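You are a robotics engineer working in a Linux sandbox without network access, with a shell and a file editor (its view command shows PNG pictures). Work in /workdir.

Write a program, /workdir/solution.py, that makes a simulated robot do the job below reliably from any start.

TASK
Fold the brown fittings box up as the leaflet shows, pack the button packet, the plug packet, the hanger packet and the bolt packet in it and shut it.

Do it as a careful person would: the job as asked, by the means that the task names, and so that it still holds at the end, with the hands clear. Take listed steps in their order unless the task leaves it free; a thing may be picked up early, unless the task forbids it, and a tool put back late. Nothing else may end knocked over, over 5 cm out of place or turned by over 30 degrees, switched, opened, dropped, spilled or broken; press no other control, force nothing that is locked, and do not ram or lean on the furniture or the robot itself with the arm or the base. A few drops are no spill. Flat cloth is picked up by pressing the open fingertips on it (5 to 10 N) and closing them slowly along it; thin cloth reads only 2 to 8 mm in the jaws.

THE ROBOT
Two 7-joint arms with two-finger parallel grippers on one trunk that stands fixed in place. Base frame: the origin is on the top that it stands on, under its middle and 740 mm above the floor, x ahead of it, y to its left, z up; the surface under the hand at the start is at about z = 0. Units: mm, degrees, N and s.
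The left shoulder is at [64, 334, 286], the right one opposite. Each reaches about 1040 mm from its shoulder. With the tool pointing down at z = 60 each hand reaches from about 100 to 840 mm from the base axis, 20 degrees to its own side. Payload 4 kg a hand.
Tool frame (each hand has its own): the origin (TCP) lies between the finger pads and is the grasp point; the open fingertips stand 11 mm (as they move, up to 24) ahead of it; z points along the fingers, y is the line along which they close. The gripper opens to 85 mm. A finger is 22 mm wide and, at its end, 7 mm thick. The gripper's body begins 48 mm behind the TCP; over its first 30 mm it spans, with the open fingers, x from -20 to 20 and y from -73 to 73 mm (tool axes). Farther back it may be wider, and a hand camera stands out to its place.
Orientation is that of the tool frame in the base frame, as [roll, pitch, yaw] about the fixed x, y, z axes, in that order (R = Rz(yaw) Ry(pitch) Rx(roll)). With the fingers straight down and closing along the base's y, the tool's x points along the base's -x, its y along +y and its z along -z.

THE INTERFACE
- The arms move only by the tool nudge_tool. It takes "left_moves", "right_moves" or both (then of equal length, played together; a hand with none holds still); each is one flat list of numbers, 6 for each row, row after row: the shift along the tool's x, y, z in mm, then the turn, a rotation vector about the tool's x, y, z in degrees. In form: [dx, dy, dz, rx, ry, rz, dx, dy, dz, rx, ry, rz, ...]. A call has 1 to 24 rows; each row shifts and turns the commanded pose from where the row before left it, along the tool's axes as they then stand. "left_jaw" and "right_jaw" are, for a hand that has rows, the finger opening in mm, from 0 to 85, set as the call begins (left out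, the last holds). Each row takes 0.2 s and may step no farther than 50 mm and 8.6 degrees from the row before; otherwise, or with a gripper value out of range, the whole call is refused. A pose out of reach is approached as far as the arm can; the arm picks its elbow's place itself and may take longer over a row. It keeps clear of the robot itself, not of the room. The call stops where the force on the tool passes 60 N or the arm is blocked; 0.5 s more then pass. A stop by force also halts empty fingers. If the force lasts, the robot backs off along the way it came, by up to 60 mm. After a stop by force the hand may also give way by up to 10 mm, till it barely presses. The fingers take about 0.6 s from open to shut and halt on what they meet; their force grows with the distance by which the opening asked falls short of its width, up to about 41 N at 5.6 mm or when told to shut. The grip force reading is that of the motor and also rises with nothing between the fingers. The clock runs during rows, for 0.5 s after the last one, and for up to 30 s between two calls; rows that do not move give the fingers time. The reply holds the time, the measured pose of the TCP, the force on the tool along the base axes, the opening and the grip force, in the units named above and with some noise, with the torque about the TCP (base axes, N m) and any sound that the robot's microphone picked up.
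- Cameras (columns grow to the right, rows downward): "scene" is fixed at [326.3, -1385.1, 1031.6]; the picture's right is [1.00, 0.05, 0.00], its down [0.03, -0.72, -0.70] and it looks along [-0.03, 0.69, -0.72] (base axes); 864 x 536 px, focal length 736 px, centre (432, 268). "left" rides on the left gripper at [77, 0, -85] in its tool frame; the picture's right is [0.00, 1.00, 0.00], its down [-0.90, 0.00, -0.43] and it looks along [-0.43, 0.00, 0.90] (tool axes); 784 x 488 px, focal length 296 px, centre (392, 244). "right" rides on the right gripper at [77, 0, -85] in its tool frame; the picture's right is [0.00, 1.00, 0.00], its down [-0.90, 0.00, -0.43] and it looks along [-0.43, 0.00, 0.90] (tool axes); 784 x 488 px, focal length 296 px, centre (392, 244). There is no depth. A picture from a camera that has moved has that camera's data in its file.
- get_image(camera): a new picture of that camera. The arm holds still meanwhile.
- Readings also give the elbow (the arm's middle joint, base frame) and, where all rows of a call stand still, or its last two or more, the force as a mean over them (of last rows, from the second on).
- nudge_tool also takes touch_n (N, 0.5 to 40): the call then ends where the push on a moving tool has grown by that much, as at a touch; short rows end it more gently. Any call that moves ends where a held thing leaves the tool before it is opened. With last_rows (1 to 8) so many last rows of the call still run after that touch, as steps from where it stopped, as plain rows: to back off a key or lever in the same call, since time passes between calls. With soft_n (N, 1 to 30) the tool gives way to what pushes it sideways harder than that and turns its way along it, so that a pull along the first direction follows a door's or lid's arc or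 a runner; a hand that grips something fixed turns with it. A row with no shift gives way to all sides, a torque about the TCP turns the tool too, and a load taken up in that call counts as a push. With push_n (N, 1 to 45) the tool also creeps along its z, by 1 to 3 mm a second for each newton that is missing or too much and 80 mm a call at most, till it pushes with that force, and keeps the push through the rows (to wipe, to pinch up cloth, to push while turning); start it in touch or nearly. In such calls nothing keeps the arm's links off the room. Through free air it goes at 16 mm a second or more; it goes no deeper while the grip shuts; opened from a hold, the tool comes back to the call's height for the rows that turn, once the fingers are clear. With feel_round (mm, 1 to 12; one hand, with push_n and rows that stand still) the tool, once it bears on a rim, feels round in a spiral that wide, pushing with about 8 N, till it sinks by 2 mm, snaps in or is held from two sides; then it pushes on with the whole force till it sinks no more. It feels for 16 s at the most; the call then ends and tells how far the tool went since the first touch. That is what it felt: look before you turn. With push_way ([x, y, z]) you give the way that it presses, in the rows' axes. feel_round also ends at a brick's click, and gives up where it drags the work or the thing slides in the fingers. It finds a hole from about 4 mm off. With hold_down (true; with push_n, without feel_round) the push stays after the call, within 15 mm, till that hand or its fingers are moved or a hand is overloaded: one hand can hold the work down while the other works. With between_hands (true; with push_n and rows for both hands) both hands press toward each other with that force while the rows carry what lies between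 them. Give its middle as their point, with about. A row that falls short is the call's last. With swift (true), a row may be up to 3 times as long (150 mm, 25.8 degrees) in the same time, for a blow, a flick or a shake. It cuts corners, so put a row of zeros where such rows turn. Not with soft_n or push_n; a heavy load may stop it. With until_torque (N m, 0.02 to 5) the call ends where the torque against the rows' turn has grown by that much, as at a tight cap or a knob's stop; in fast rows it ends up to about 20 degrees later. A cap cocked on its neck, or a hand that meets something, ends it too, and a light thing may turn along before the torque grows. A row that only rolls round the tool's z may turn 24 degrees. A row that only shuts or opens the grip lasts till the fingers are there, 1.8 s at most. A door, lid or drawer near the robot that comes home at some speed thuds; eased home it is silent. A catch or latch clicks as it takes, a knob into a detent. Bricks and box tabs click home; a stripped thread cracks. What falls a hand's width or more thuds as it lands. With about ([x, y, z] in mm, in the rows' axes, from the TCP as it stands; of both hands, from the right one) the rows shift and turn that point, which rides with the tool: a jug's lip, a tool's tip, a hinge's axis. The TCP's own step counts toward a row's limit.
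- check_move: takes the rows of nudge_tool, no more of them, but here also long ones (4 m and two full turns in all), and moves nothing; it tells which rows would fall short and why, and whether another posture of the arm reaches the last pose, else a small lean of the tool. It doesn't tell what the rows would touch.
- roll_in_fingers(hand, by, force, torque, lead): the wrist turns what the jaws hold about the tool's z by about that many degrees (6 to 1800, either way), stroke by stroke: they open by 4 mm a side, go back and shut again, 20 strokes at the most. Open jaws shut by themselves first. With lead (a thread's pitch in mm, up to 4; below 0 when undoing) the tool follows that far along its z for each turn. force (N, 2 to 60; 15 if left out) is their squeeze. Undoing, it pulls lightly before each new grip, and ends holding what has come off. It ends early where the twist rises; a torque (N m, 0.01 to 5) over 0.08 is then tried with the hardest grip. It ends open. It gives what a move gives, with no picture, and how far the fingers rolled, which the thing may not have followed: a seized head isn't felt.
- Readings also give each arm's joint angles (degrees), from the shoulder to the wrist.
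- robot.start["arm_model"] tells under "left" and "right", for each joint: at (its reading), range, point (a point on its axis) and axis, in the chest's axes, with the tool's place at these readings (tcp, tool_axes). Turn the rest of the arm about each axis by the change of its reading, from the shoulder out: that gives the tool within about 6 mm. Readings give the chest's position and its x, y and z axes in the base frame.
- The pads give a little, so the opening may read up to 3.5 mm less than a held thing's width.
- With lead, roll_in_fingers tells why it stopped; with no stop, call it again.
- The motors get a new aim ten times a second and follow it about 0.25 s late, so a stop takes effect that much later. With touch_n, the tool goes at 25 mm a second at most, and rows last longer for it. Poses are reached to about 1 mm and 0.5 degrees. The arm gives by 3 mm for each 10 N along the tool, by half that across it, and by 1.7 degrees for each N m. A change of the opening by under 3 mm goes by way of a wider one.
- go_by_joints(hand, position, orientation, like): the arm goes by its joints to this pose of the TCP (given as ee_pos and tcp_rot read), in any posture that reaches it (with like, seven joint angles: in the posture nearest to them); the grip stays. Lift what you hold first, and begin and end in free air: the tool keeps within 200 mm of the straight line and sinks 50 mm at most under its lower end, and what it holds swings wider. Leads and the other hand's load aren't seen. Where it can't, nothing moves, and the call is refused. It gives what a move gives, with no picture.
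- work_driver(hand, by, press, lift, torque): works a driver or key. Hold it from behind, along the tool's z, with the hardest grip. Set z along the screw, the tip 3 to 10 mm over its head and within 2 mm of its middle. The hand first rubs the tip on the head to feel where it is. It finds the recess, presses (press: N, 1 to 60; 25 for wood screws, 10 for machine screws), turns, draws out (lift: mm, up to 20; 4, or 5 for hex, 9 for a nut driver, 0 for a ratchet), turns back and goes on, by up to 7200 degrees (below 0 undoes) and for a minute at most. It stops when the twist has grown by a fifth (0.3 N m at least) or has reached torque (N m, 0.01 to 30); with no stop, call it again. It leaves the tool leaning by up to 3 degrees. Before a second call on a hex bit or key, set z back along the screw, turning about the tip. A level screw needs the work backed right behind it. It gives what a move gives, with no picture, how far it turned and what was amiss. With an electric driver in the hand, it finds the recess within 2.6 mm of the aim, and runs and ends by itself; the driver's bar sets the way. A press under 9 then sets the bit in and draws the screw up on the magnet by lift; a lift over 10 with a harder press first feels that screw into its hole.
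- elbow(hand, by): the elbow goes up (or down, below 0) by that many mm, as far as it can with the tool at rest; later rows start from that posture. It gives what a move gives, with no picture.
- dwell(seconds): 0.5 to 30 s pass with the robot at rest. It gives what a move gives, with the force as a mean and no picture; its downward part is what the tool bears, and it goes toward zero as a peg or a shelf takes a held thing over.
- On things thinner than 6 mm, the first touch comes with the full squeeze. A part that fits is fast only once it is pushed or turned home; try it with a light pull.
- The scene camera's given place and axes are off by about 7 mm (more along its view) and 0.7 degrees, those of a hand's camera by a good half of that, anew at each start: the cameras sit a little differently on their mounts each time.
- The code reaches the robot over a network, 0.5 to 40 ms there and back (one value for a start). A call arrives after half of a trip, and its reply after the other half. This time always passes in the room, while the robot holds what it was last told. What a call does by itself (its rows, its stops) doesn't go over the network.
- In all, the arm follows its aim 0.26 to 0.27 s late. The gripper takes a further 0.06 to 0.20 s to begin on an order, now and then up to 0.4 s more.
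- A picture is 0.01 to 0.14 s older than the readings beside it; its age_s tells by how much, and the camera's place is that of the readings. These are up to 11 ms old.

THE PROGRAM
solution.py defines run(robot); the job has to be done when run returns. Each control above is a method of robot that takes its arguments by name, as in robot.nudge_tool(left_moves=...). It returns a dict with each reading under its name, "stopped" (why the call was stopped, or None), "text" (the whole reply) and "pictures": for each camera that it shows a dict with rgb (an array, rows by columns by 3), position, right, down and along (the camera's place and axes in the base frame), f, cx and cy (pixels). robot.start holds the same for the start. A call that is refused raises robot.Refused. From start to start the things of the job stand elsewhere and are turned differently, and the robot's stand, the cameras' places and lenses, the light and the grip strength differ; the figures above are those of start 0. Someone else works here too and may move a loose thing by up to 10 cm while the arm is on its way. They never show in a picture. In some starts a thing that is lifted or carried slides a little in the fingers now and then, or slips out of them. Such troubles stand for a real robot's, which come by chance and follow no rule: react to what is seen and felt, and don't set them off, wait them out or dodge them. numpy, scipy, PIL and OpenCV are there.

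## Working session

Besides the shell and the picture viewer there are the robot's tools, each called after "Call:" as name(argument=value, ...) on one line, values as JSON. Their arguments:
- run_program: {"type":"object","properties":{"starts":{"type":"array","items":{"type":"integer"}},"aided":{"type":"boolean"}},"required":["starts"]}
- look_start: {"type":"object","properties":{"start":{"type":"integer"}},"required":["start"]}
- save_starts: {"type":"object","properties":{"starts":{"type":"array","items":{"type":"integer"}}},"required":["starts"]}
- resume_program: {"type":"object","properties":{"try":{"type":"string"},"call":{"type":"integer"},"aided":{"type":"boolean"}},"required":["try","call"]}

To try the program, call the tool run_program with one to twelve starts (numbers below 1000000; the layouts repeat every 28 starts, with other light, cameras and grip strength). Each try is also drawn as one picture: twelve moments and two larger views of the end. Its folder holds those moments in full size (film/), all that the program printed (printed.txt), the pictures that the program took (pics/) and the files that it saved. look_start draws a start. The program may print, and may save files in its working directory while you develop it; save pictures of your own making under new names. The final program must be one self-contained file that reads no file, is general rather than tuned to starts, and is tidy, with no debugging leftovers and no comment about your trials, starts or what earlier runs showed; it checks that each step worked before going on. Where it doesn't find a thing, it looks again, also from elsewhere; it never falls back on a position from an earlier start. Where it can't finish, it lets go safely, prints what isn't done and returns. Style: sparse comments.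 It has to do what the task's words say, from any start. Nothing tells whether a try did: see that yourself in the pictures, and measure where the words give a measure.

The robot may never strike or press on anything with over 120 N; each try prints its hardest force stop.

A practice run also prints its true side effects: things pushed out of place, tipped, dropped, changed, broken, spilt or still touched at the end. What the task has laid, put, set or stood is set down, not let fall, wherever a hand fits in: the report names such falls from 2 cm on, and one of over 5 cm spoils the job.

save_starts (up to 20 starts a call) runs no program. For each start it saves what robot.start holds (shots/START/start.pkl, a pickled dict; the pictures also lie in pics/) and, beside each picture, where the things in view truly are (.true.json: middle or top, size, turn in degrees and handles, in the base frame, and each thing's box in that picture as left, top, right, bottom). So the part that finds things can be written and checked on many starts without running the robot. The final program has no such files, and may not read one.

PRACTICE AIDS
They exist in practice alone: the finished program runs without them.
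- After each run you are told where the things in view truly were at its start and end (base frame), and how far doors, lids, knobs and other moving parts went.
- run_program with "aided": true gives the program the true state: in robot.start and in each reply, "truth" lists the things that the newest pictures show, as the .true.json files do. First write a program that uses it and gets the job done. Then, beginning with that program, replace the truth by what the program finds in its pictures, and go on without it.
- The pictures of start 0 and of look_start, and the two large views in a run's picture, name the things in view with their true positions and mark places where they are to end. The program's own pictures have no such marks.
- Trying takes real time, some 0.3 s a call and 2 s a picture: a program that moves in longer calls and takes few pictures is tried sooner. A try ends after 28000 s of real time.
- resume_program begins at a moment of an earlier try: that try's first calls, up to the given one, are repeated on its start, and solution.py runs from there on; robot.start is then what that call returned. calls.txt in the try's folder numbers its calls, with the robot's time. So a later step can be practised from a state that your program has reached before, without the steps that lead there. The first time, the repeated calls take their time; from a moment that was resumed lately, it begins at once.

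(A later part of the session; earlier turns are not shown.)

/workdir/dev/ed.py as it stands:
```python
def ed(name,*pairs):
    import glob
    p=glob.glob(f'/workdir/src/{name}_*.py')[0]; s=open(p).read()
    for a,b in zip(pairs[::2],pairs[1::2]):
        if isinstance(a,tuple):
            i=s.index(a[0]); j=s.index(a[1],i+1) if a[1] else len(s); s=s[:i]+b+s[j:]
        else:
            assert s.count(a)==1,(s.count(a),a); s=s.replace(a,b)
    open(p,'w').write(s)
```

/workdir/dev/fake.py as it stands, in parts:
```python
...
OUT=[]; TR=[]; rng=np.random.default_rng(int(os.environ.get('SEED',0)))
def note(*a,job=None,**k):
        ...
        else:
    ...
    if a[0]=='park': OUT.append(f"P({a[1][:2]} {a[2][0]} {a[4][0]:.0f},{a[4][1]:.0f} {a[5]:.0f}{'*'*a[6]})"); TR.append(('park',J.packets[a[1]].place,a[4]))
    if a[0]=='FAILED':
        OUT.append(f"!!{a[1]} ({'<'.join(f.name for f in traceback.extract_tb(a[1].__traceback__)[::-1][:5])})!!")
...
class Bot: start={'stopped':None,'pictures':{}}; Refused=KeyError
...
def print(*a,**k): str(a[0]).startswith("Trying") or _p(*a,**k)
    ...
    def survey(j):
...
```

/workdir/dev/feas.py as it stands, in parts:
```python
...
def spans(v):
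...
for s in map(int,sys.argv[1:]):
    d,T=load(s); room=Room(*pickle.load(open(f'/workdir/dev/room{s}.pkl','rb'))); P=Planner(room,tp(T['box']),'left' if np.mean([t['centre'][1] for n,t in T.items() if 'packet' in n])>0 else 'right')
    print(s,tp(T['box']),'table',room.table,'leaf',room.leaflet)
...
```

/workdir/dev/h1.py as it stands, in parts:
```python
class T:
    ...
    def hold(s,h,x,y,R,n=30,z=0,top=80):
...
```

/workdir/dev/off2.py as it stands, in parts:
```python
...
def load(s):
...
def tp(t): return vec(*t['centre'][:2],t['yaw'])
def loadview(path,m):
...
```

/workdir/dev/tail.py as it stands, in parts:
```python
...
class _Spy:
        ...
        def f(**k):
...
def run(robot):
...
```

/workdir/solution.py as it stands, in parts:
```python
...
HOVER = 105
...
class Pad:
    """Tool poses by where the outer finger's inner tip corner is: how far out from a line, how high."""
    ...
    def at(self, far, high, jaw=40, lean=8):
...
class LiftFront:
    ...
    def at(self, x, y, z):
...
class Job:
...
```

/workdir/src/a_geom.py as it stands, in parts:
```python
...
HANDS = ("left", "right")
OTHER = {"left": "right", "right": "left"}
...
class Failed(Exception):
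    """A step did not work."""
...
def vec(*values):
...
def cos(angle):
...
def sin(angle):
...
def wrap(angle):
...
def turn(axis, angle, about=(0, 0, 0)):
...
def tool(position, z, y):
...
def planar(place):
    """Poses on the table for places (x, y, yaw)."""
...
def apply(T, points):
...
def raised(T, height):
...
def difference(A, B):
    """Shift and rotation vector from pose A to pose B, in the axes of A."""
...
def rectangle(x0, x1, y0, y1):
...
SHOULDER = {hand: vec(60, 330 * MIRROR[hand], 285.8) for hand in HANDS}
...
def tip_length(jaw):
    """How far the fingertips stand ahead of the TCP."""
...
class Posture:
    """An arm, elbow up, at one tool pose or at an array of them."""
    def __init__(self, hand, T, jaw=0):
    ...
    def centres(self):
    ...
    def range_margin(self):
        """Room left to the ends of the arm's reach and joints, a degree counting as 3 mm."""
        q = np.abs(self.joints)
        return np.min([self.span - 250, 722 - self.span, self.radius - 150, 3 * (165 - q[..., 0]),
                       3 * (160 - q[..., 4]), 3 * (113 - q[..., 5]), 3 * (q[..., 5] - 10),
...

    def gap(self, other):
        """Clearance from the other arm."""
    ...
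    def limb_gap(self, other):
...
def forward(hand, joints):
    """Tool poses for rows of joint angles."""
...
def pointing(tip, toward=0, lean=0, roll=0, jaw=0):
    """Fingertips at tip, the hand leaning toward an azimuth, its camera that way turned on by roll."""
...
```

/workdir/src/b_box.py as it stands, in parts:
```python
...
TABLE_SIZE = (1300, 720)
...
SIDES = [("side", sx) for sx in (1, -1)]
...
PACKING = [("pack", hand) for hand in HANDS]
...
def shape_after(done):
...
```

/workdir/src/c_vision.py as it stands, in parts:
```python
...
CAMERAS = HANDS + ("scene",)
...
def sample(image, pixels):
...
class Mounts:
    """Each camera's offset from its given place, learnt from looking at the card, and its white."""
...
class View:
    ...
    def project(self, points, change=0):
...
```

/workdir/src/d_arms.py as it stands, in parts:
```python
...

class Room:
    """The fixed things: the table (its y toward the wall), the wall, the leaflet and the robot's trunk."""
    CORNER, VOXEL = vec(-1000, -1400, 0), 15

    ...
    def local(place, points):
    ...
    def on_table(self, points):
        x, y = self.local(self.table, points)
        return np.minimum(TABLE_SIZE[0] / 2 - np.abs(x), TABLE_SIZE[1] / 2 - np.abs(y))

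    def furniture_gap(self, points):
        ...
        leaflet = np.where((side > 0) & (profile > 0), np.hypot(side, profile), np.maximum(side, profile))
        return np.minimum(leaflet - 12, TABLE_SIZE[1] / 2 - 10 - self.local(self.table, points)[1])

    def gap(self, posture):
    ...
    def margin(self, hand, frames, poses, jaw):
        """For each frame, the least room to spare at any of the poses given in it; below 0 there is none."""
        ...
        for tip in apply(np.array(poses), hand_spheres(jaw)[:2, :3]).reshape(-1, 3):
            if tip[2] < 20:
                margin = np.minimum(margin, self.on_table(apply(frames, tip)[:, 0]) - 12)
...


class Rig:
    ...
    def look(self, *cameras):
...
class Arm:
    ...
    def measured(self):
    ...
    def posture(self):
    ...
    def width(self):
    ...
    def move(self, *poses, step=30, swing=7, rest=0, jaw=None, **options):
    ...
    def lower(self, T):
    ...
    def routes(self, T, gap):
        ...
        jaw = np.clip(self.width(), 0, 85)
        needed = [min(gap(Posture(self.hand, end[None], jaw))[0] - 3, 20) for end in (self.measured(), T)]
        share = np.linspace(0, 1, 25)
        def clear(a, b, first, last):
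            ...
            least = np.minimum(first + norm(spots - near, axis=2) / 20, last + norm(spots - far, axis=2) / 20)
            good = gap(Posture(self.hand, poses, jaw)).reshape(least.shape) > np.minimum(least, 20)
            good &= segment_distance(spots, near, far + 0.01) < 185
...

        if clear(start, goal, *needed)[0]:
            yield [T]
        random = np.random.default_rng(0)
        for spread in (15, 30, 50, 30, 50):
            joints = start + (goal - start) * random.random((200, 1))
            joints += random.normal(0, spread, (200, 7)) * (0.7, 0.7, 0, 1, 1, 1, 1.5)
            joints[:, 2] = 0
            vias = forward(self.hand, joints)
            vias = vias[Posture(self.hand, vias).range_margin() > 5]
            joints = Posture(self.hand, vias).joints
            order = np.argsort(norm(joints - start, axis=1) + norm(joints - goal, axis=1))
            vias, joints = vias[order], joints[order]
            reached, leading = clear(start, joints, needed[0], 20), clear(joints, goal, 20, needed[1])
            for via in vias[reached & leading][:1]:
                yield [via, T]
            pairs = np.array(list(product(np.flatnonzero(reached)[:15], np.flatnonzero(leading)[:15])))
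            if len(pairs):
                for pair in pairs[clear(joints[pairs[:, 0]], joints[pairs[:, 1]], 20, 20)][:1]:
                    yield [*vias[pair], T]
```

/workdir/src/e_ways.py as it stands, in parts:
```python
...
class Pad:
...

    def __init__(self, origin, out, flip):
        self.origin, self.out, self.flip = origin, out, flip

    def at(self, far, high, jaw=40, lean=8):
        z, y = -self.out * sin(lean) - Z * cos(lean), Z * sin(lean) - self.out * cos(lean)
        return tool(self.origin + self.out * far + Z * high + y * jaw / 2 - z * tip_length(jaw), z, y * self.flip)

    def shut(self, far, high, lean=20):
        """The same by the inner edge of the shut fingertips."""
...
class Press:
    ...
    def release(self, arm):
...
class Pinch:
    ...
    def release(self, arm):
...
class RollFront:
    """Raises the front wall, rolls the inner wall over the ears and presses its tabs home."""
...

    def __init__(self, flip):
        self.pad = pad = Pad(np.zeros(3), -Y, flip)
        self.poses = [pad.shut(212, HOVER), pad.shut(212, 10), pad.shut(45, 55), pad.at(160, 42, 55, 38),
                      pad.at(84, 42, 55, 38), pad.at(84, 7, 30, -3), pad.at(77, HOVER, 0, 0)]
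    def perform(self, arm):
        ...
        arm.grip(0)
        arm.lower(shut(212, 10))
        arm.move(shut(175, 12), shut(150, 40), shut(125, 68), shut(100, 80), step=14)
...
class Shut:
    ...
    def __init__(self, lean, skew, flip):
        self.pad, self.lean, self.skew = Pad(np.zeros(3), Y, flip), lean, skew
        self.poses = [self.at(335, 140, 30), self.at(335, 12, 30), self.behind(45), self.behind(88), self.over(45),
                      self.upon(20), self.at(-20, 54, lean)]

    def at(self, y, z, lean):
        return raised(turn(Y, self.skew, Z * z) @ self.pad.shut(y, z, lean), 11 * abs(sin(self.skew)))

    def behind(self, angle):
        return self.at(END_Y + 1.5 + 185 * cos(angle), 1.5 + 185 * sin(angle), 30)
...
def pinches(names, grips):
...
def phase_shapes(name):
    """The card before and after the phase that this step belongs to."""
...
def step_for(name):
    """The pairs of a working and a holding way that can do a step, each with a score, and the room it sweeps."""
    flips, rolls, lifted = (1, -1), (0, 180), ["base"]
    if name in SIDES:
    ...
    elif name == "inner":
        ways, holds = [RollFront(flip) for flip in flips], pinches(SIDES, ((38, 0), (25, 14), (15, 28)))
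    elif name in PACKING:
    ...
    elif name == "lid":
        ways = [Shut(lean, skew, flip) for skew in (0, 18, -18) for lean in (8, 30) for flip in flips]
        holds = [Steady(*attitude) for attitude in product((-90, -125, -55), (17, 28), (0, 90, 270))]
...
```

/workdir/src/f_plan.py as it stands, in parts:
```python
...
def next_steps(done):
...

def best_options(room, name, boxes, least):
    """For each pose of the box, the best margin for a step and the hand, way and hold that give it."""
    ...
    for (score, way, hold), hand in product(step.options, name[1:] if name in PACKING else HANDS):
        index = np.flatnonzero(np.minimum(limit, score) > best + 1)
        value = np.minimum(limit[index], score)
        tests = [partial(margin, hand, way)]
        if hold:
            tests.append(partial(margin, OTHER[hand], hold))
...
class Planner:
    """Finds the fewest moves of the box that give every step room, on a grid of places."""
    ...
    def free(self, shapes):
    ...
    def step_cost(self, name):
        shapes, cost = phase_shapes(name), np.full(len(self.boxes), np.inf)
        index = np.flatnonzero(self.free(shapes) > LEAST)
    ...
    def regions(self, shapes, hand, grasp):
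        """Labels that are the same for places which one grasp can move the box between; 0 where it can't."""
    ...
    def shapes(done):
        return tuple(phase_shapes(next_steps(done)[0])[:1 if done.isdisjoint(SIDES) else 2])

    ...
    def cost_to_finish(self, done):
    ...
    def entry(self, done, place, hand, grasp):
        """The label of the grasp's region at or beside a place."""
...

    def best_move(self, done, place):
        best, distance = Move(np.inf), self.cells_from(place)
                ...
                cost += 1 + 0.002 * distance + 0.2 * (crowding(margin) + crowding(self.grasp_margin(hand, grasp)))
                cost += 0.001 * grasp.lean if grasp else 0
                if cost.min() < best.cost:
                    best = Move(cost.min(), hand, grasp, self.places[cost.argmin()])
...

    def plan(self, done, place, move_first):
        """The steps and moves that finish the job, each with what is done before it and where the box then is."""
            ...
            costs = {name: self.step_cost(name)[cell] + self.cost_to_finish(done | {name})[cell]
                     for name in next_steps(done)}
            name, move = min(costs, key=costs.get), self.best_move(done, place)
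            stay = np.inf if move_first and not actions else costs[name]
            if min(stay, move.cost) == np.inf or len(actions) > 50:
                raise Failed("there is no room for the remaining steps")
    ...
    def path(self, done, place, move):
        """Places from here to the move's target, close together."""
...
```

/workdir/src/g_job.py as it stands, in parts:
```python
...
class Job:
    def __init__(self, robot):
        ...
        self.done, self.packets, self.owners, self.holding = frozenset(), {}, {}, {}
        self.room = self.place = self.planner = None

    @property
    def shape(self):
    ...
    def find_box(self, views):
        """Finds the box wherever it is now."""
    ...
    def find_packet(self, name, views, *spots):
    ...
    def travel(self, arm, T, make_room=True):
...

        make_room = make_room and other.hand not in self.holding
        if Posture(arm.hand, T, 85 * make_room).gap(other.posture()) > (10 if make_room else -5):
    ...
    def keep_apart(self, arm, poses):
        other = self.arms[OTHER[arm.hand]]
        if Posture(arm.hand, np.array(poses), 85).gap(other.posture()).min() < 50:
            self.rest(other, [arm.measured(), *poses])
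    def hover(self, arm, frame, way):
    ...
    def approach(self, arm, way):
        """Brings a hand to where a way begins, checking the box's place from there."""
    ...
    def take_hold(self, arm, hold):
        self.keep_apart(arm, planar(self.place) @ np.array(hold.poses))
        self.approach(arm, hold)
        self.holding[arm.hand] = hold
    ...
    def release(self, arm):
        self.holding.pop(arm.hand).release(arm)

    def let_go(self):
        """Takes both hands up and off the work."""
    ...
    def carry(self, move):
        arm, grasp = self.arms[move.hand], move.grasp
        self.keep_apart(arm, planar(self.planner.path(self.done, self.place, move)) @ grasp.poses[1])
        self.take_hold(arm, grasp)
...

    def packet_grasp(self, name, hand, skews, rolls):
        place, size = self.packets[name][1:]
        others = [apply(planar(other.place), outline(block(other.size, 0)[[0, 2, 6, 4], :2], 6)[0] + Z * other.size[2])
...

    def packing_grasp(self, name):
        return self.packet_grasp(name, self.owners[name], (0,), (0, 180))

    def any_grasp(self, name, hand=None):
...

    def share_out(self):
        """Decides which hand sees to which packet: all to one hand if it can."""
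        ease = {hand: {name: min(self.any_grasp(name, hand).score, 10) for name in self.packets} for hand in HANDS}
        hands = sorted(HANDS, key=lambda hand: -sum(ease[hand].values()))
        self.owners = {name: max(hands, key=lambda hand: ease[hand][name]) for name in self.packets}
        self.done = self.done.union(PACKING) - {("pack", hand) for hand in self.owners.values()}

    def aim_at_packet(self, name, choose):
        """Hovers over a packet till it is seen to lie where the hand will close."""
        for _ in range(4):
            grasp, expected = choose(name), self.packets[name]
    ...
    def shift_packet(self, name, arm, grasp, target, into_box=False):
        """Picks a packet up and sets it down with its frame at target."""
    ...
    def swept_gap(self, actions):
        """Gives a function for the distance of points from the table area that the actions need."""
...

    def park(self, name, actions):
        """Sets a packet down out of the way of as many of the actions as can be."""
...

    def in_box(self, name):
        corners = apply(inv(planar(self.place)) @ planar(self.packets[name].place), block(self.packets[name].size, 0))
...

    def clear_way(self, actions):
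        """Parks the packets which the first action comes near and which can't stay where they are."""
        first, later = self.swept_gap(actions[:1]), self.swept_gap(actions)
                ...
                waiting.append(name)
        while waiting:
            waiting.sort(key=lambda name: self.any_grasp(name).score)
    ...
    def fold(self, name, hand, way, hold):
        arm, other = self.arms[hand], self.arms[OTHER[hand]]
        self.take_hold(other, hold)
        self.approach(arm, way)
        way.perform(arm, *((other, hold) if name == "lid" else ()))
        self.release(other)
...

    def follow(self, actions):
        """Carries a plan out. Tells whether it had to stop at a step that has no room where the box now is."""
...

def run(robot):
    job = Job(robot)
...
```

```bash
cd /workdir && cat > /tmp/e.py <<'EOF'
exec(open('/workdir/dev/ed.py').read())
ed('e','''    def __init__(self, origin, out, flip):
        self.origin, self.out, self.flip = origin, out, flip
''','''    def __init__(self, origin, out, flip, skew=0):
        self.origin, self.out, self.flip, self.skew = origin, out, flip, skew
''','''        return tool(self.origin + self.out * far + Z * high + y * jaw / 2 - z * tip_length(jaw), z, y * self.flip)
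''','''        corner = self.origin + self.out * far + Z * (high + 11 * abs(sin(self.skew)))
        return turn(self.out, self.skew, corner) @ tool(corner + y * jaw / 2 - z * tip_length(jaw), z, y * self.flip)
''','''    def __init__(self, flip):
        self.pad = pad = Pad(np.zeros(3), -Y, flip)''','''    def __init__(self, flip, skew):
        self.pad = pad = Pad(np.zeros(3), -Y, flip, skew)''','pad.shut(212, 10)','pad.shut(212, 12)','arm.lower(shut(212, 10))','arm.lower(shut(212, 12))',
'[RollFront(flip) for flip in flips], pinches(SIDES, ((38, 0), (25, 14), (15, 28)))','[RollFront(flip, skew) for skew in skews for flip in flips], pinches(SIDES, ((38, 0), (25, 14), (15, 28)))',
'flips, rolls, lifted = (1, -1), (0, 180), ["base"]','flips, rolls, skews, lifted = (1, -1), (0, 180), (0, 18, -18), ["base"]','for skew in (0, 18, -18) for lean','for skew in skews for lean',
'''        self.pad, self.lean, self.skew = Pad(np.zeros(3), Y, flip), lean, skew
''','''        self.at, self.lean = Pad(np.zeros(3), Y, flip, skew).shut, lean
''',('    def at(self, y, z, lean):','    def behind'),'','self.at(335, 12, 30)','self.at(335, 14, 30)')
ed('a','722 - self.span','728 - self.span')
ed('d',('        if clear(start, goal, *needed)[0]:',None),'''        if clear(start, goal, *needed)[0]:
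            yield [T]
        random = np.random.default_rng(0)
        trees = [[[start]], [[goal]]]
        for _ in range(30):
            nodes = np.array([trail[-1] for trail in min(trees, key=len)])
            joints = np.vstack([random.choice(nodes, 90), start + (goal - start) * random.random((60, 1))])
            joints += random.normal(0, random.uniform(5, 45, (150, 1)), (150, 7)) * (0.7, 0.7, 0, 1, 1, 1, 1.5)
            vias = Posture(self.hand, forward(self.hand, joints), jaw)
            joints = vias.joints[(vias.range_margin() > 5) & (gap(vias) > ENOUGH)]
            reached = [{}, {}]
            for tree, found, least in zip(trees, reached, needed):
                nodes = np.array([trail[-1] for trail in tree])
                nearest = norm(joints[:, None] - nodes, axis=2).argmin(1)
                for k in np.flatnonzero(clear(nodes[nearest], joints, np.where(nearest, ENOUGH, least)[:, None], ENOUGH)):
                    found[k] = tree[nearest[k]] + [joints[k]]
                tree += found.values()
            trails = [np.array(reached[0][k] + reached[1][k][-2::-1]) for k in reached[0] if k in reached[1]]
            if trails:
                trail = min(trails, key=lambda trail: norm(np.diff(trail, axis=0), axis=1).sum())
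                yield [*forward(self.hand, trail[1:-1]), T]


''','- 3, 20) for end','- 3, ENOUGH) for end','np.minimum(least, 20)','np.minimum(least, ENOUGH)','class Room:','ENOUGH = 20\n\n\nclass Room:')
ed('g',('    def share_out','    def aim_at_packet'),'''    def share_out(self):
        """Decides which hand sees to which packet: all to one hand if that is about as easy."""
        ease = {hand: {name: self.any_grasp(name, hand).score + min(self.packing_grasp(name, hand).score, 10)
                       for name in self.packets} for hand in HANDS}
        main = max(HANDS, key=lambda hand: sum(ease[hand].values()))
        self.owners = {name: main if ease[main][name] > ease[OTHER[main]][name] / 2 else OTHER[main]
                       for name in self.packets}
        self.done = self.done.union(PACKING) - {("pack", hand) for hand in self.owners.values()}

''','''packing_grasp(self, name):
        return self.packet_grasp(name, self.owners[name]''','''packing_grasp(self, name, hand=None):
        return self.packet_grasp(name, hand or self.owners[name]''',
('    def park(self','    def in_box'),'''    def free_spot(self, name, grasp, actions):
        """A place for a packet, out of the way of as many of the actions as can be, and how many those are."""
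        places = vec(*product(range(-400, 900, 20), range(-1000, 1001, 20), range(0, 360, 60)))
        places = places[(self.room.on_table(places) > 60) & (self.room.furniture_gap(places * (1, 1, 0)) > 60)]
        poses = grasp.poses + [pointing(Z * z) for z in (6, HOVER)]
        apart = [norm((places - other.place)[:, :2], axis=1) - 75 for key, other in self.packets.items() if key != name]
        room = np.min([self.room.margin(grasp.hand, planar(places), poses, 85), *apart], 0)
        far = norm((places - self.packets[name].place)[:, :2], axis=1)
        for count in range(len(actions), 0, -1):
            scores = np.minimum(room, self.swept_gap(actions[:count])(places) - 55)
            if scores.max() > 12:
                return count, places[np.where(scores > 12, np.minimum(scores, 35) - 0.04 * far, -np.inf).argmax()]
        return 0, None

    def park(self, name, actions):
        grasps = [self.any_grasp(name, hand) for hand in (self.owners[name], OTHER[self.owners[name]])]
        hand = max(grasps, key=lambda grasp: grasp.score > 0 and self.free_spot(name, grasp, actions)[0]).hand
        arm, grasp = self.aim_at_packet(name, partial(self.any_grasp, hand=hand))
        count, place = self.free_spot(name, grasp, actions)
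        if not count:
            raise Failed(f"there is no free spot for the {name} packet")
        note("park", name, hand, grasp.score, place, grasp.score, len(actions) - count)
        self.keep_apart(arm, planar(place) @ np.array(grasp.poses))
        self.shift_packet(name, arm, grasp, planar(place))

''',
'''    def clear_way(self, actions):
        """Parks the packets which''','''    def in_the_way(self, actions):
        """The packets which''',('        while waiting:','\n    def pack'),'        return waiting\n',
'''        self.take_hold(other, hold)
        self.approach(arm, way)
''','''        self.hover(other, planar(self.place), hold)
        self.hover(arm, planar(self.place), way)
        self.travel(other, planar(self.place) @ hold.poses[0], False)
        self.take_hold(other, hold)
        self.approach(arm, way)
''','''        self.keep_apart(arm, planar(self.place) @ np.array(hold.poses))
''','','''planar(self.planner.path(self.done, self.place, move)) @ grasp.poses[1])''','''[planar(self.place) @ grasp.poses[0], *planar(move.path) @ grasp.poses[1]])''',
'''        make_room = make_room and other''','''        if np.allclose(arm.aim, T, atol=0.2):
            return
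        make_room = make_room and other''',
('    def follow(self','def run(robot)'),'''    def advance(self):
        """Plans the rest of the job and does the first thing in that plan."""
        self.share_out()
        choices = {name: best_options(self.room, name, planar([self.place]), 1, self.barred)[1][0]
                   for name in next_steps(self.done)}
        actions = self.planner.plan(self.done, self.place, [name for name in choices if choices[name]])
        action, waiting = actions[0][2], self.in_the_way(actions)
        if waiting:
            return self.park(max(waiting, key=lambda name: self.any_grasp(name).score), actions)
        note("==", action if not isinstance(action, Move) else (action.hand, action.target), job=self)
        if isinstance(action, Move):
            (self.carry if action.grasp else self.drag)(action)
            self.barred.clear()
        elif action in PACKING:
            self.pack(action[1])
        else:
            try:
                self.fold(action, *choices[action])
                self.done |= {action}
            except NoWay:
                note("barred")
                self.barred.add(choices[action])
                self.let_go()

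    def finish(self):
        self.survey()
        lost, failures = False, 0
        for _ in range(80):
            try:
                if lost:
                    self.find_box(self.rig.look(*CAMERAS))
                    views = self.rig.look(*CAMERAS)
                    for name in self.packets:
                        self.find_packet(name, views, self.packets[name].place)
                lost = False
                self.advance()
            except Failed as failure:
                note("FAILED", failure, trace=True)
                lost, failures = True, failures + 1
                if failures > 12:
                    raise
                print(f"Trying again: {failure}")
                self.let_go()
            if not next_steps(self.done):
                return
        raise Failed("the job took too many steps")


''','self.room = self.place = self.planner = None','self.room = self.place = self.planner = None\n        self.barred = set()')
ed('g','np.allclose(arm.aim, T, atol=0.2)','norm(difference(arm.aim, T)) < 0.5')
ed('f','boxes, least):','boxes, least, barred=()):','''        index = np.flatnonzero(np.minimum(limit, score) > best + 1)
''','''        index = np.flatnonzero(np.minimum(limit, score) > best + 1)
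        if len(index) == 0 or (hand, way, hold) in barred:
            continue
''','place, move_first):','place, possible):','for name in next_steps(done)}\n','for name in (next_steps(done) if actions else possible)}\n',
'''            name, move = min(costs, key=costs.get), self.best_move(done, place)
            stay = np.inf if move_first and not actions else costs[name]
''','''            name, move = min(costs, key=costs.get, default=None), self.best_move(done, place, not costs)
            stay = costs.get(name, np.inf)
''','def best_move(self, done, place):','def best_move(self, done, place, away):',
'                cost += 0.001 * grasp.lean if grasp else 0\n','                cost += (0.001 * grasp.lean if grasp else 0) + 5 * (away & (distance < 0.25))\n')
s=open('dev/fake.py').read()
s=s.replace("    if a[0]=='FAILED':","    if a[0]=='barred': OUT.append('BARRED')\n    if a[0]=='FAILED':")
open('dev/fake.py','w').write(s)
EOF
python3 /tmp/e.py; python3 dev/why.py "'inner'" 0 24 | tail -8; time ./fk 0 24 2 3 9 10 12 15 16 22 23 20
```

```text
0 free 7001
   left way 38 hold 6575 both 37 each pose [920, 805, 732, 921, 832, 485, 507] without [37, 129, 39, 43, 56, 46, 37]
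   right way 2366 hold 755 both 461 each pose [611, 494, 688, 597, 613, 734, 747] without [461, 543, 461, 472, 461, 477, 461]
   final 361
24 free 8356
   left way 2225 hold 1113 both 163 each pose [297, 232, 821, 256, 507, 1034, 976] without [168, 216, 166, 187, 164, 172, 163]
   right way 286 hold 7565 both 261 each pose [1120, 822, 1184, 1190, 1245, 1144, 1152] without [262, 399, 261, 266, 264, 375, 261]
   final 232
0 [ 217. -437.   53.] P(bu r 660,-500 22) P(pl r 720,-400 22) P(bo r 660,-620 22) [d>357,-477,53] s+R18 s-R21 e+-R21 e--R21 e++L21 P(ha r 200,0 22) [r>277,-357,-147] e-+R21 frL22 inL7 w+R18 w-R18 BARRED w-R18 BARRED w-R18 BARRED w-R18 BARRED w-R18 BARRED w-R18 BARRED w-R18 BARRED w-R18 BARRED w-R18 BARRED w-R18 flR18 baR22 [r>417,-437,-177] paR22 liR22 | jumps 102 53s
2 [ 236. -152.  152.] s+L22 s-R8 e--R22 e-+R16 [r>236,-332,2] e+-R22 e++L21 frR20 inR20 w-L22 flR18 P(bu r 0,160 22) P(pl r 300,-600 22) P(bo r -60,240 22) !!the right arm found no way (travel<travel<hover<aim_at_packet<park)!! !!the right arm found no way (travel<travel<hover<aim_at_packet<park)!! | jumps 50 47s
3 [ 154. -134. -175.] P(bu r 280,-640 22) P(ha r -220,-560 22) P(bo r -120,-640 19) P(pl r 0,-680 19) [d>194,126,-175] s+R20 s-L19 e--L22 e-+L22 [r>234,-314,-5] e+-R22 e++L14 frR18 inR20 flR18 w-L19 [l>274,66,175] w+L20 baR22 paR22 liR22 | jumps 115 58s
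9 [ 48. 144.  -3.] P(bu l 320,580 22) P(pl l 440,580 22) P(ha l 200,660 22) P(bo l -20,680 22) [d>228,-316,-3] s+R14 [r>308,-196,127] s-R22 e+-L14 e--R22 e++L22 e-+R20 frR22 [l>208,-156,-83] inR9 w+R22 [l>208,-56,-143] w-R22 flR22 baR22 paL22 liR19 | jumps 112 55s
10 [ 221. -134. -158.] P(pl r -40,200 22) P(ha r 220,340 22) s+L22 s-L14 e--L22 e-+R22 [l>241,-314,2] e+-R22 e++L21 frR16 inR20 w-L19 flR18 [l>241,126,-178] w+L22 baR21 paR22 liR20 | jumps 69 49s
12 [ 239. -396.   56.] P(pl r 680,-440 22) [d>279,-416,56] s+L19 s-R16 e+-R17 BARRED e+-R17 BARRED e+-R17 e--R22 e++L22 P(bu r 580,-720 22) P(bo r 500,-800 22) [r>299,-376,-144] e-+R10 BARRED e-+R10 BARRED e-+R10 frL21 inL8 w+R18 w-R7 BARRED w-R7 BARRED w-R7 BARRED w-R7 BARRED w-R7 BARRED w-R7 BARRED w-R7 BARRED w-R7 BARRED flR18 [r>279,-316,-164] w-R21 baR22 [r>399,-456,36] paR20 liL18 | jumps 104 51s
15 [ 81. 162.   4.] P(bu l 380,520 22) P(ha l 300,600 22) P(bo l 200,660 22) P(pl l 480,580 21) [d>241,-58,4] s+L22 s-L17 e+-R22 e--L22 [l>281,-158,24] e++L20 e-+L17 frR22 inR22 w+L21 [l>261,-38,-136] w-R22 flR22 baR22 paL22 liR22 | jumps 94 56s
16 [ 247. -395.   58.] P(pl r 660,-540 22) P(ha r 640,-420 22) P(bo r 720,-340 22) [d>307,-415,58] s+L12 s-R22 e+-R19 e--R22 e++L22 [r>287,-375,-142] e-+R21 frL10 inL9 w+R18 w-R10 BARRED w-R10 BARRED w-R10 BARRED w-R10 BARRED w-R10 BARRED w-R10 BARRED w-R10 BARRED w-R10 BARRED flR18 [r>387,-415,148] w-R5 baR21 paR12 liR10 | jumps 99 45s
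20 [ 138. -178.   31.] P(bu r 640,-360 22) P(ha r 620,-240 22) P(bo r 720,-280 22) P(pl r -220,-80 19) [d>358,-478,31] s+R18 BARRED s+R18 s-R21 e+-R21 e--R21 [r>318,-358,-139] e++R22 e-+R21 BARRED e-+R21 BARRED e-+R21 frL22 inL10 w+R18 w-R16 BARRED w-R16 BARRED w-R16 BARRED w-R16 BARRED w-R16 BARRED w-R16 BARRED w-R16 BARRED w-R16 BARRED w-R16 flR11 baR22 [r>418,-378,-169] paR21 liR22 | jumps 140 59s
22 [  59. -159. -177.] !!the right arm found no way (travel<travel<hover<aim_at_packet<park)!! !!the right arm found no way (travel<travel<hover<aim_at_packet<park)!! | jumps 4 27s
23 [ 88. 160.  -9.] P(pl l 360,-220 22) P(ha l 240,-320 21) [d>288,540,-9] s+L20 [l>288,480,-69] s-L21 e+-R17 e--L21 e-+L21 [l>228,360,1] e++L19 frR6 inR20 w+L18 w-L5 flL18 baL22 [r>228,0,1] paL22 liL22 | jumps 69 46s
24 [ 69. 176.   1.] !!there is no room for the remaining steps (plan<advance<finish)!! !!there is no room for the remaining steps (plan<advance<finish)!! | jumps 0 24s
real	4m46.033s
user	9m21.191s
sys	0m3.016s
```

```bash
cd /workdir && cat > /tmp/pre.py <<'EOF'
_t=Job.travel
def tv(s,arm,T,mr=True):
    try: _t(s,arm,T,mr)
    except NoWay:
        if not mr or OTHER[arm.hand] in s.holding:
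            o=s.arms[OTHER[arm.hand]]; r=[]
            for E in (arm.measured(),T):
                P=Posture(arm.hand,E[None],arm.width()); r.append(f"{E[:3,3].round()} q{P.joints[0].round()} h{(P.centres[...,2]-P.radii).min()-62:.0f} room{s.room.gap(P)[0]:.0f} arm{P.gap(o.posture())[0]:.0f} limb{P.limb_gap(o.posture())[0]:.0f} box{s.shape.gap(apply(inv(planar(s.place)),P.centres),P.radii)[0]:.0f}")
            print('NOWAY',arm.hand,[f.name for f in traceback.extract_stack()[-5:-1]],'other',o.aim[:3,3].round(),'\n   ',r[0],'\n   ',r[1])
            if len(CNT)>0 and CNT.count('x')>1: raise SystemExit
            CNT.append('x')
        raise
Job.travel=tv
EOF
export OMP_NUM_THREADS=1; PRE="$(cat /tmp/pre.py)" python3 dev/fake.py 0 22 20 > /tmp/o1 & PRE="$(cat /tmp/pre.py)" python3 dev/fake.py 12 2 > /tmp/o2; wait; cat /tmp/o1 /tmp/o2 | cut -c1-170 | sed 's/\. \+/ /g'
```

```text
NOWAY left ['<module>', 'finish', 'advance', 'fold'] other [ 511 -497 130.] 
    [245 10 210.] q[ 60 15 0 109 0 57 -0.] h124 room71 arm268 limb268 boxinf 
    [ 338 -496 131.] q[ 75 66 0 39 18 40 152.] h47 room49 arm-19 limb-19 boxinf
NOWAY left ['<module>', 'finish', 'advance', 'fold'] other [ 511 -497 130.] 
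    [245 10 210.] q[ 60 15 0 109 0 57 -0.] h124 room71 arm268 limb268 boxinf 
    [ 338 -496 131.] q[ 75 66 0 39 18 40 -28.] h47 room49 arm-19 limb-19 boxinf
NOWAY left ['<module>', 'finish', 'advance', 'fold'] other [ 511 -497 130.] 
    [245 10 210.] q[ 60 15 0 109 0 57 -0.] h124 room71 arm268 limb268 boxinf 
    [ 338 -496 131.] q[ 75 66 0 39 18 40 152.] h47 room49 arm-19 limb-19 boxinf
0 [ 217 -437 53.] P(bu r 660,-500 22) P(pl r 720,-400 22) P(bo r 660,-620 22) [d>357,-477,53] s+R18 s-R21 e+-R21 e--R21 e++L21 P(ha r 200,0 22) [r>277,-357,-147] e-+R
NOWAY right ['aim_at_packet', 'hover', 'tv', 'travel'] other [234 123 430.] 
    [ 295 -450 444.] q[-27 -6 -0 87 -0 99 27.] h365 room129 arm356 limb356 boxinf 
    [209 189 134.] q[ 74 40 0 81 -0 59 -10.] h54 room64 arm-37 limb-37 boxinf
NOWAY right ['aim_at_packet', 'hover', 'tv', 'travel'] other [234 123 430.] 
    [ 295 -450 444.] q[-27 -6 -0 87 -0 99 27.] h365 room129 arm356 limb356 boxinf 
    [209 189 134.] q[ 74 40 0 81 -0 59 -10.] h54 room64 arm-37 limb-37 boxinf
22 [  59 -159 -177.] !!the right arm found no way (travel<tv<travel<tv<hover)!! !!the right arm found no way (travel<tv<travel<tv<hover)!! | jumps 4 27s
20 [ 138 -178 31.] P(bu r 680,-420 22) P(ha r 640,-300 22) P(bo r 660,-200 22) P(pl r -220,-80 19) [d>278,-378,31] s+R21 [r>378,-438,71] s-R20 e+-R19 e--R21 e++L22 e-
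NOWAY left ['<module>', 'finish', 'advance', 'fold'] other [ 447 -375 129.] 
    [245 10 210.] q[ 60 15 0 109 0 57 -0.] h124 room56 arm227 limb227 boxinf 
    [ 255 -412 132.] q[74 54 0 60 -4 39 8.] h47 room54 arm-8 limb-8 boxinf
NOWAY left ['<module>', 'finish', 'advance', 'fold'] other [ 450 -375 128.] 
    [245 10 210.] q[ 60 15 0 109 0 57 -0.] h124 room56 arm225 limb225 boxinf 
    [ 255 -412 132.] q[74 54 0 60 -4 39 8.] h47 room54 arm-22 limb-22 boxinf
NOWAY left ['<module>', 'finish', 'advance', 'fold'] other [ 467 -393 129.] 
    [245 10 210.] q[ 60 15 0 109 0 57 -0.] h124 room56 arm231 limb231 boxinf 
    [ 268 -367 132.] q[ 78 50 0 69 18 38 144.] h47 room22 arm-20 limb-20 box68
12 [ 239 -396 56.] P(pl r 680,-440 22) [d>279,-416,56] s+L19 s-R16 e+-R17 BARRED e+-R17 BARRED e+-R17 e--R22 e++L22 P(bu r 580,-720 22) P(bo r 500,-800 22) [r>299,-37
NOWAY left ['advance', 'park', 'keep_apart', 'rest'] other [270 302 134.] 
    [326 377 430.] q[-10 -6 -0 89 0 96 -0.] h345 room129 arm3 limb79 boxinf 
    [294 195 430.] q[30 -6 -0 89 0 96 0.] h345 room129 arm-7 limb-7 boxinf
2 [ 236 -152 152.] s+L22 P(bu r -40,200 22) P(pl r 280,-700 22) P(bo r -220,-560 22) P(ha r -120,-640 19) [l>216,-92,2] s-L22 e+-R22 e++L22 [l>236,-272,172] e--R22 e-+
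```

```bash
cd /workdir && cat > /tmp/a.py <<'EOF'
exec(open('/workdir/dev/off2.py').read())
room=Room(*pickle.load(open(f'/workdir/dev/room22.pkl','rb'))); print(room.table,room.leaflet)
hand='left'
poses=[pointing((295,-450,420)),forward('right',vec(74,40,0,81,0,59,-10)[None])[0]]
joints=Posture('right',np.array(poses)).joints
passing = forward(OTHER[hand], np.linspace(joints[:-1], joints[1:], 2 + 8 // len(poses)).reshape(-1, 7))
A=np.arange(-60, 161, 20)
rests = np.array([pointing(SHOULDER[hand] + vec(270 * cos(a), 270 * sin(a), 120), a) for a in A])
print(Posture(hand, rests[:, None], 85).gap(Posture(OTHER[hand], passing[None], 85)).min(1)); print(room.margin(hand, rests, [np.eye(4)], 85))
EOF
python3 /tmp/a.py; grep -n "def rest" -A16 src/g_job.py | tail -8
```

```text
[ -35. -255.   90.] [-191. -311.   87.]
[-61.8 -38.4  14.3  76.7 104.   97.9  91.4  85.2  80.1  76.9  76.1  77.8]
[  49.8   18.8  -15.3  -17.   -79.3 -153.1 -202.1 -220.3 -220.3 -202.1 -153.1  -79.3]
132-        scores = np.minimum(apart, 130) - 0.02 * norm(rests[:, :3, 3] - arm.measured()[:3, 3], axis=1)
133-        scores[self.room.margin(hand, rests, [np.eye(4)], 85) < 12] = -np.inf
134-        for T in rests[np.argsort(-scores)[:6]]:
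135-            with suppress(NoWay):
136-                return self.travel(arm, T, False)
137-
138-    def keep_apart(self, arm, poses):
139-        other = self.arms[OTHER[arm.hand]]
```

```bash
cd /workdir && cat > /tmp/a.py <<'EOF'
exec(open('/workdir/dev/off2.py').read())
ims=[]
for s in (0,20,22,3,27,23):
    table,leaf=pickle.load(open(f'/workdir/dev/room{s}.pkl','rb')); m=Mounts()
    V=[loadview(f,m) for f in sorted(glob.glob(f'/workdir/runs/051_start{s}/pics/*.png'))]
    g=np.stack(np.meshgrid(np.arange(-2300,2300,10),np.arange(700,-1800,-10),-740.),-1)[:,:,0]; P=apply(planar(table),g.reshape(-1,3)).reshape(g.shape)
    acc=[]
    for v in V:
        px=v.project(P); im=sample(v.rgb,px); e=apply(inv(planar(table)),v.given[:3,3])[0]; q=g+(e-g)*(740/(e[2]+740))
        ok=(sample(v.lit,px)>.99)&((abs(q[...,0])>680)|(abs(q[...,1])>390)); im[~ok]=np.nan; acc.append(im)
    im=np.uint8(np.nan_to_num(np.nanmedian(acc,0))*1.3).copy(); cv2.rectangle(im,(165,34),(295,106),(255,0,0))
    for c in SHOULDER.values(): e=apply(inv(planar(table)),c)[0]; cv2.circle(im,(int(230+e[0]/10),int(70-e[1]/10)),5,(0,255,0))
    ims.append(im)
cv2.imwrite('pics/v.png',np.vstack([np.hstack(ims[:3]),np.hstack(ims[3:])])[...,::-1])
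EOF
python3 /tmp/a.py 2>/dev/null
```

```text
(no output)
```

View /workdir/pics/v.png

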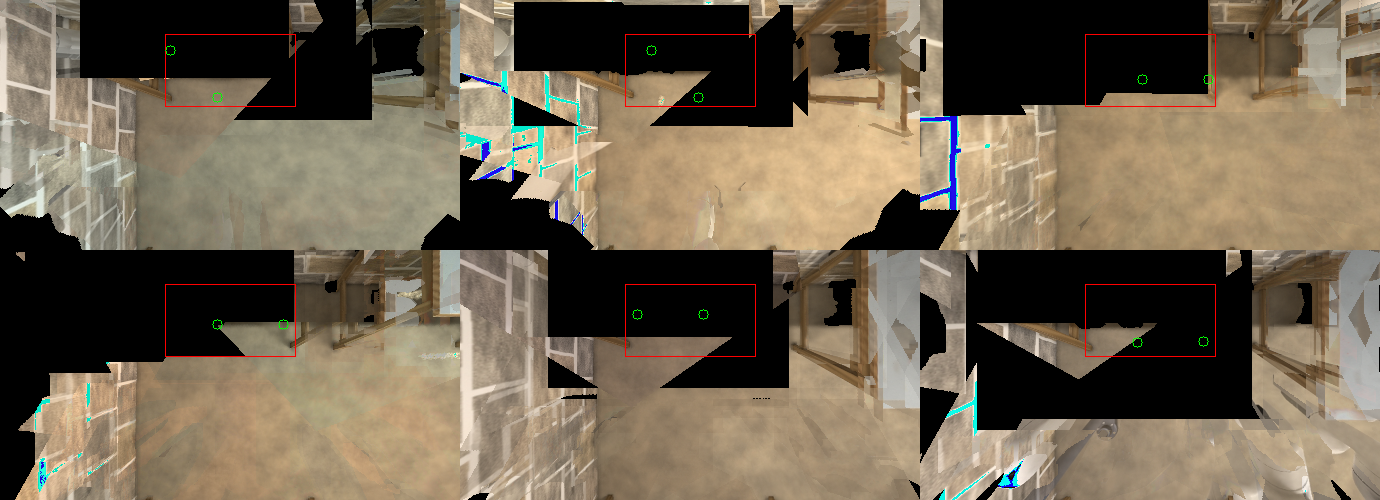

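```bash
cd /workdir && cat > /tmp/e.py <<'EOF'
exec(open('/workdir/dev/ed.py').read())
ed('d','''        return np.minimum(leaflet - 12, TABLE_SIZE[1] / 2 - 10 - self.local(self.table, points)[1])
''','''        x, y = self.local(self.table, points)
        return np.min([leaflet - 12, TABLE_SIZE[1] / 2 - 10 - y, TABLE_SIZE[0] / 2 + 260 - np.abs(x)], 0)
''','the wall, the leaflet','the walls, the leaflet','            if tip[2] < 20:','            if (frames[:, 2] @ (*tip, 1) < 20).any():')
ed('g','''        self.hover(other, planar(self.place), hold)
        self.hover(arm, planar(self.place), way)
        self.travel(other, planar(self.place) @ hold.poses[0], False)
''','''        self.keep_apart(other, planar(self.place) @ np.array(hold.poses))
''','def keep_apart(self, arm, poses):','def keep_apart(self, arm, poses, least=50):','.min() < 50:','.min() < least:',
'''        self.holding.pop(arm.hand).release(arm)''','''        self.keep_apart(arm, [raised(arm.measured(), 100)], 5)
        self.holding.pop(arm.hand).release(arm)''')
s=open('dev/feas.py').read()
s=s.replace(",'left' if np.mean([t['centre'][1] for n,t in T.items() if 'packet' in n])>0 else 'right')",")").replace("'pack',","")
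s+='''    lab=P.regions(P.shapes(frozenset()),None,None); e=P.entry(frozenset(),tp(T['box']),None,None); R=P.places[lab==e]; print('    drag region',e,len(R),R.min(0),R.max(0))
    for k in SIDES:
        f=np.isfinite(P.step_cost(k)); print('   ',k,'in region',(f&(lab==e)).sum(),'same yaw',P.places[f&(abs(wrap(P.places[:,2]-tp(T['box'])[2]))<3)][:8,:2].tolist(),'finishing',spans(P.places[f&np.isfinite(P.cost_to_finish(frozenset([k]))),2]))
'''
open('dev/feas.py','w').write(s)
EOF
python3 /tmp/e.py; python3 dev/feas.py 24 & python3 dev/why.py "('side',1)" 24 | tail -4; wait
```

```text
24 free 8687
   left way 4708 hold 1750 both 820 each pose [1112, 1012, 1017, 1010] without [827, 869, 820, 857]
   right way 477 hold 8027 both 474 each pose [877, 642, 636, 602] without [474, 586, 474, 492]
   final 806
24 [ 69. 176.   1.] table [280. 200. -90.] leaf [408. 152. -87.]
    s+ 806: -179..-169,-89..-69,-49..171 | s- 560: -179..21,61..171 | inner 232: -179..-109,11..91,131..171 | lid 441: -179..-139,-99..-99,-19..131
    finite by phase [9897, 1062, 1171, 1191, 1614, 1982, 2015, 10456]
    drag region 1 544 [   9. -364.    1.] [469. 696.   1.]
    ('side', 1) in region 17 same yaw [[209.0, 576.0], [209.0, 596.0], [209.0, 616.0], [229.0, 576.0], [229.0, 596.0], [229.0, 616.0], [249.0, 576.0], [249.0, 596.0]] finishing -179..-169,-89..-69,21..171
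    ('side', -1) in region 12 same yaw [[169.0, 576.0], [169.0, 596.0], [169.0, 616.0], [189.0, 576.0], [189.0, 596.0], [189.0, 616.0], [209.0, 576.0], [209.0, 596.0]] finishing -179..-49,61..171
```

```bash
cd /workdir && cat > /tmp/a.py <<'EOF'
exec(open('/workdir/dev/off2.py').read())
s=24; d,T=load(s); room=Room(*pickle.load(open(f'/workdir/dev/room{s}.pkl','rb'))); P=Planner(room,tp(T['box']))
i=np.flatnonzero((abs(P.places[:,2]-1)<3)&(P.places[:,1]<-100)&(P.places[:,0]>100)&(P.places[:,0]<280))
fr=P.free(phase_shapes(SIDES[0]))[i]; f0=P.free(phase_shapes(SIDES[0])[:1])[i]; m=best_options(room,SIDES[0],P.boxes[i],0)[0]
for y in np.unique(P.places[i,1]):
    k=P.places[i,1]==y; print(y,' | '.join(f'{a:3.0f} {b:3.0f} {c:2.0f}' for a,b,c in zip(f0[k],fr[k],m[k])))
print(np.unique(P.places[i,0]))
EOF
python3 /tmp/a.py
```

```text
-364.0  76   6 -1 |  60 -14 -1 |  46 -32 -1 |  33 -43 -1 |  21 -30 -1 |   9 -11  4 |  -7  -7 17 |  -9  -9 22 | -25 -25 22
-344.0  69   4 -1 |  52 -16 -1 |  36 -35  2 |  21 -52  7 |   8 -32 -1 |  -5 -12 -1 |  -9  -9 18 | -26 -26 22 | -27 -27 22
-324.0  67   5 -1 |  50 -15 -1 |  33 -34  6 |  15 -46 18 |  -2 -31 16 | -13 -13  7 | -25 -25 17 | -27 -27 22 | -45 -45 22
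-304.0  66   5 -1 |  49 -14 -1 |  31 -32 -1 |  14 -42 16 |  -3 -29 18 | -20 -20 18 | -32 -32 16 | -44 -44 22 | -45 -45 22
-284.0  64   4 -1 |  47 -16 -1 |  29 -36 -1 |  12 -50 13 |  -4 -31 18 | -22 -22 18 | -38 -38 20 | -51 -51 22 | -63 -63 22
-264.0  63   4 -1 |  46 -16 -1 |  29 -36 -1 |  11 -47 13 |  -6 -30 18 | -23 -23 18 | -40 -40 20 | -57 -57 22 | -70 -70 22
-244.0  61  -0  3 |  44 -15 -1 |  27 -32 -1 |   9 -41 10 |  -8 -28 18 | -24 -24 18 | -42 -42 22 | -58 -58 22 | -75 -75 22
-224.0  60 -20  2 |  42 -18 12 |  25 -37 13 |   8 -49 10 |  -9 -30 18 | -26 -26 19 | -42 -42 22 | -60 -60 21 | -76 -76 22
-204.0  59 -39  9 |  41 -35  9 |  24 -40  5 |   7 -47  2 | -11 -29 16 | -27 -27 21 | -44 -44 22 | -61 -61 22 | -78 -78 22
-184.0  57 -44 12 |  39 -39 11 |  22 -47 11 |   5 -43 12 | -12 -24 21 | -29 -29 22 | -45 -45 22 | -62 -62 22 | -79 -79 22
-164.0  55 -27  7 |  38 -24  8 |  21 -28 15 |   4 -27 20 | -13 -15 21 | -31 -31 22 | -47 -47 22 | -63 -63 22 | -81 -81 22
-144.0  54 -41  8 |  36 -26 21 |  19 -17 21 |   2 -10 21 | -15 -15 22 | -32 -32 22 | -49 -49 22 | -65 -65 22
-124.0  53 -45 21 |  35 -30 22 |  18 -18 21 |   1 -13 21 | -16 -16 21 | -33 -33 18 | -50 -50 10
-104.0  52 -46 22 |  34 -31 21 |  17 -18 18 |  -0 -14 18 | -17 -17 18 | -35 -35  5
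[109. 129. 149. 169. 189. 209. 229. 249. 269.]
```

```bash
cd /workdir && cat > /tmp/e.py <<'EOF'
exec(open('/workdir/dev/ed.py').read())
ed('f','shapes, cost = phase_shapes(name), np.full(len(self.boxes), np.inf)','''shapes = [shape_after(frozenset({name}))] if name in SIDES else phase_shapes(name)
        cost = np.full(len(self.boxes), np.inf)''',
'''        return tuple(phase_shapes(next_steps(done)[0])[:1 if done.isdisjoint(SIDES) else 2])''',
'''        if done.issuperset(SIDES):
            return tuple(phase_shapes(next_steps(done)[0]))
        return (shape_after(done.intersection(SIDES)),)''')
EOF
python3 /tmp/e.py; ./build fails=3; (./fk 0 24 2 12 22 20 > /tmp/fk.txt 2>&1 &) ; sleep 150; cat /tmp/fk.txt
```

```text
2003 lines
0 [ 217. -437.   53.] P(bu r 660,-500 22) P(pl r 720,-400 22) P(bo r 660,-620 22) [d>357,-477,53] s+R18 s-R21 e+-R21 e--R21 e++L21 P(ha r 200,0 22) [r>277,-357,-147] e-+R21 frL22 inL7 w+R18 w-R18 flR18 baR22 [r>417,-437,-177] paR22 liR22 | jumps 65 43s
2 [ 236. -152.  152.] s+L22 s-R6 e--R22 e-+R16 [r>236,-332,2] e+-R22 e++L21 frR18 inR20 w-L22 flR18 P(bu r 0,160 22) P(pl r 300,-600 22) P(bo r -60,240 22) P(ha r -220,-560 19) [l>236,168,-178] w+L21 baR22 paR22 liR20 | jumps 105 52s
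12 [ 239. -396.   56.] P(pl r 680,-440 22) s+L22 P(bu r 580,-720 22) P(bo r 500,-800 22) [r>359,-476,36] s-R21 e+-R20 e--R21 [r>299,-376,-144] e++R22 e-+R10 frL21 inL8 w+R18 w-R7 flR18 baR22 [r>399,-456,36] paR20 liL18 | jumps 54 39s
20 [ 138. -178.   31.] P(bu r 640,-360 22) P(ha r 620,-240 22) P(bo r 720,-280 22) P(pl r -220,-80 19) [d>338,-478,31] s+R18 s-R12 e+-R21 e--R21 [r>318,-358,-139] e++R22 e-+R21 frL21 inL10 w+R18 w-R16 flR11 baR22 [r>418,-378,-169] paR21 liR20 | jumps 87 47s
22 [  59. -159. -177.] P(bu r -280,40 22) P(ha r -120,-640 22) P(bo r -40,-720 22) P(pl r -240,-640 20) [d>219,-99,-177] s+L22 [l>239,-59,3] s-L14 e+-R22 e--L22 e++L22 [r>219,-379,163] e-+R22 frL21 inL20 w-R18 flR18 [r>239,161,-177] w+L22 baL22 paR22 liR20 | jumps 150 53s
24 [ 69. 176.   1.] P(pl l 400,480 20) P(bo l 320,580 20) s+R12 P(bu l 520,460 22) P(ha l 200,660 21) [l>289,-284,101] s-R12 e+-L8 e--R22 e++L22 [r>309,-264,-129] e-+R21 frL22 inL20 [l>189,-204,-109] w+R22 flR22 w-L21 baR21 [l>209,-124,-159] paL22 liR22 | jumps 126 49s
```

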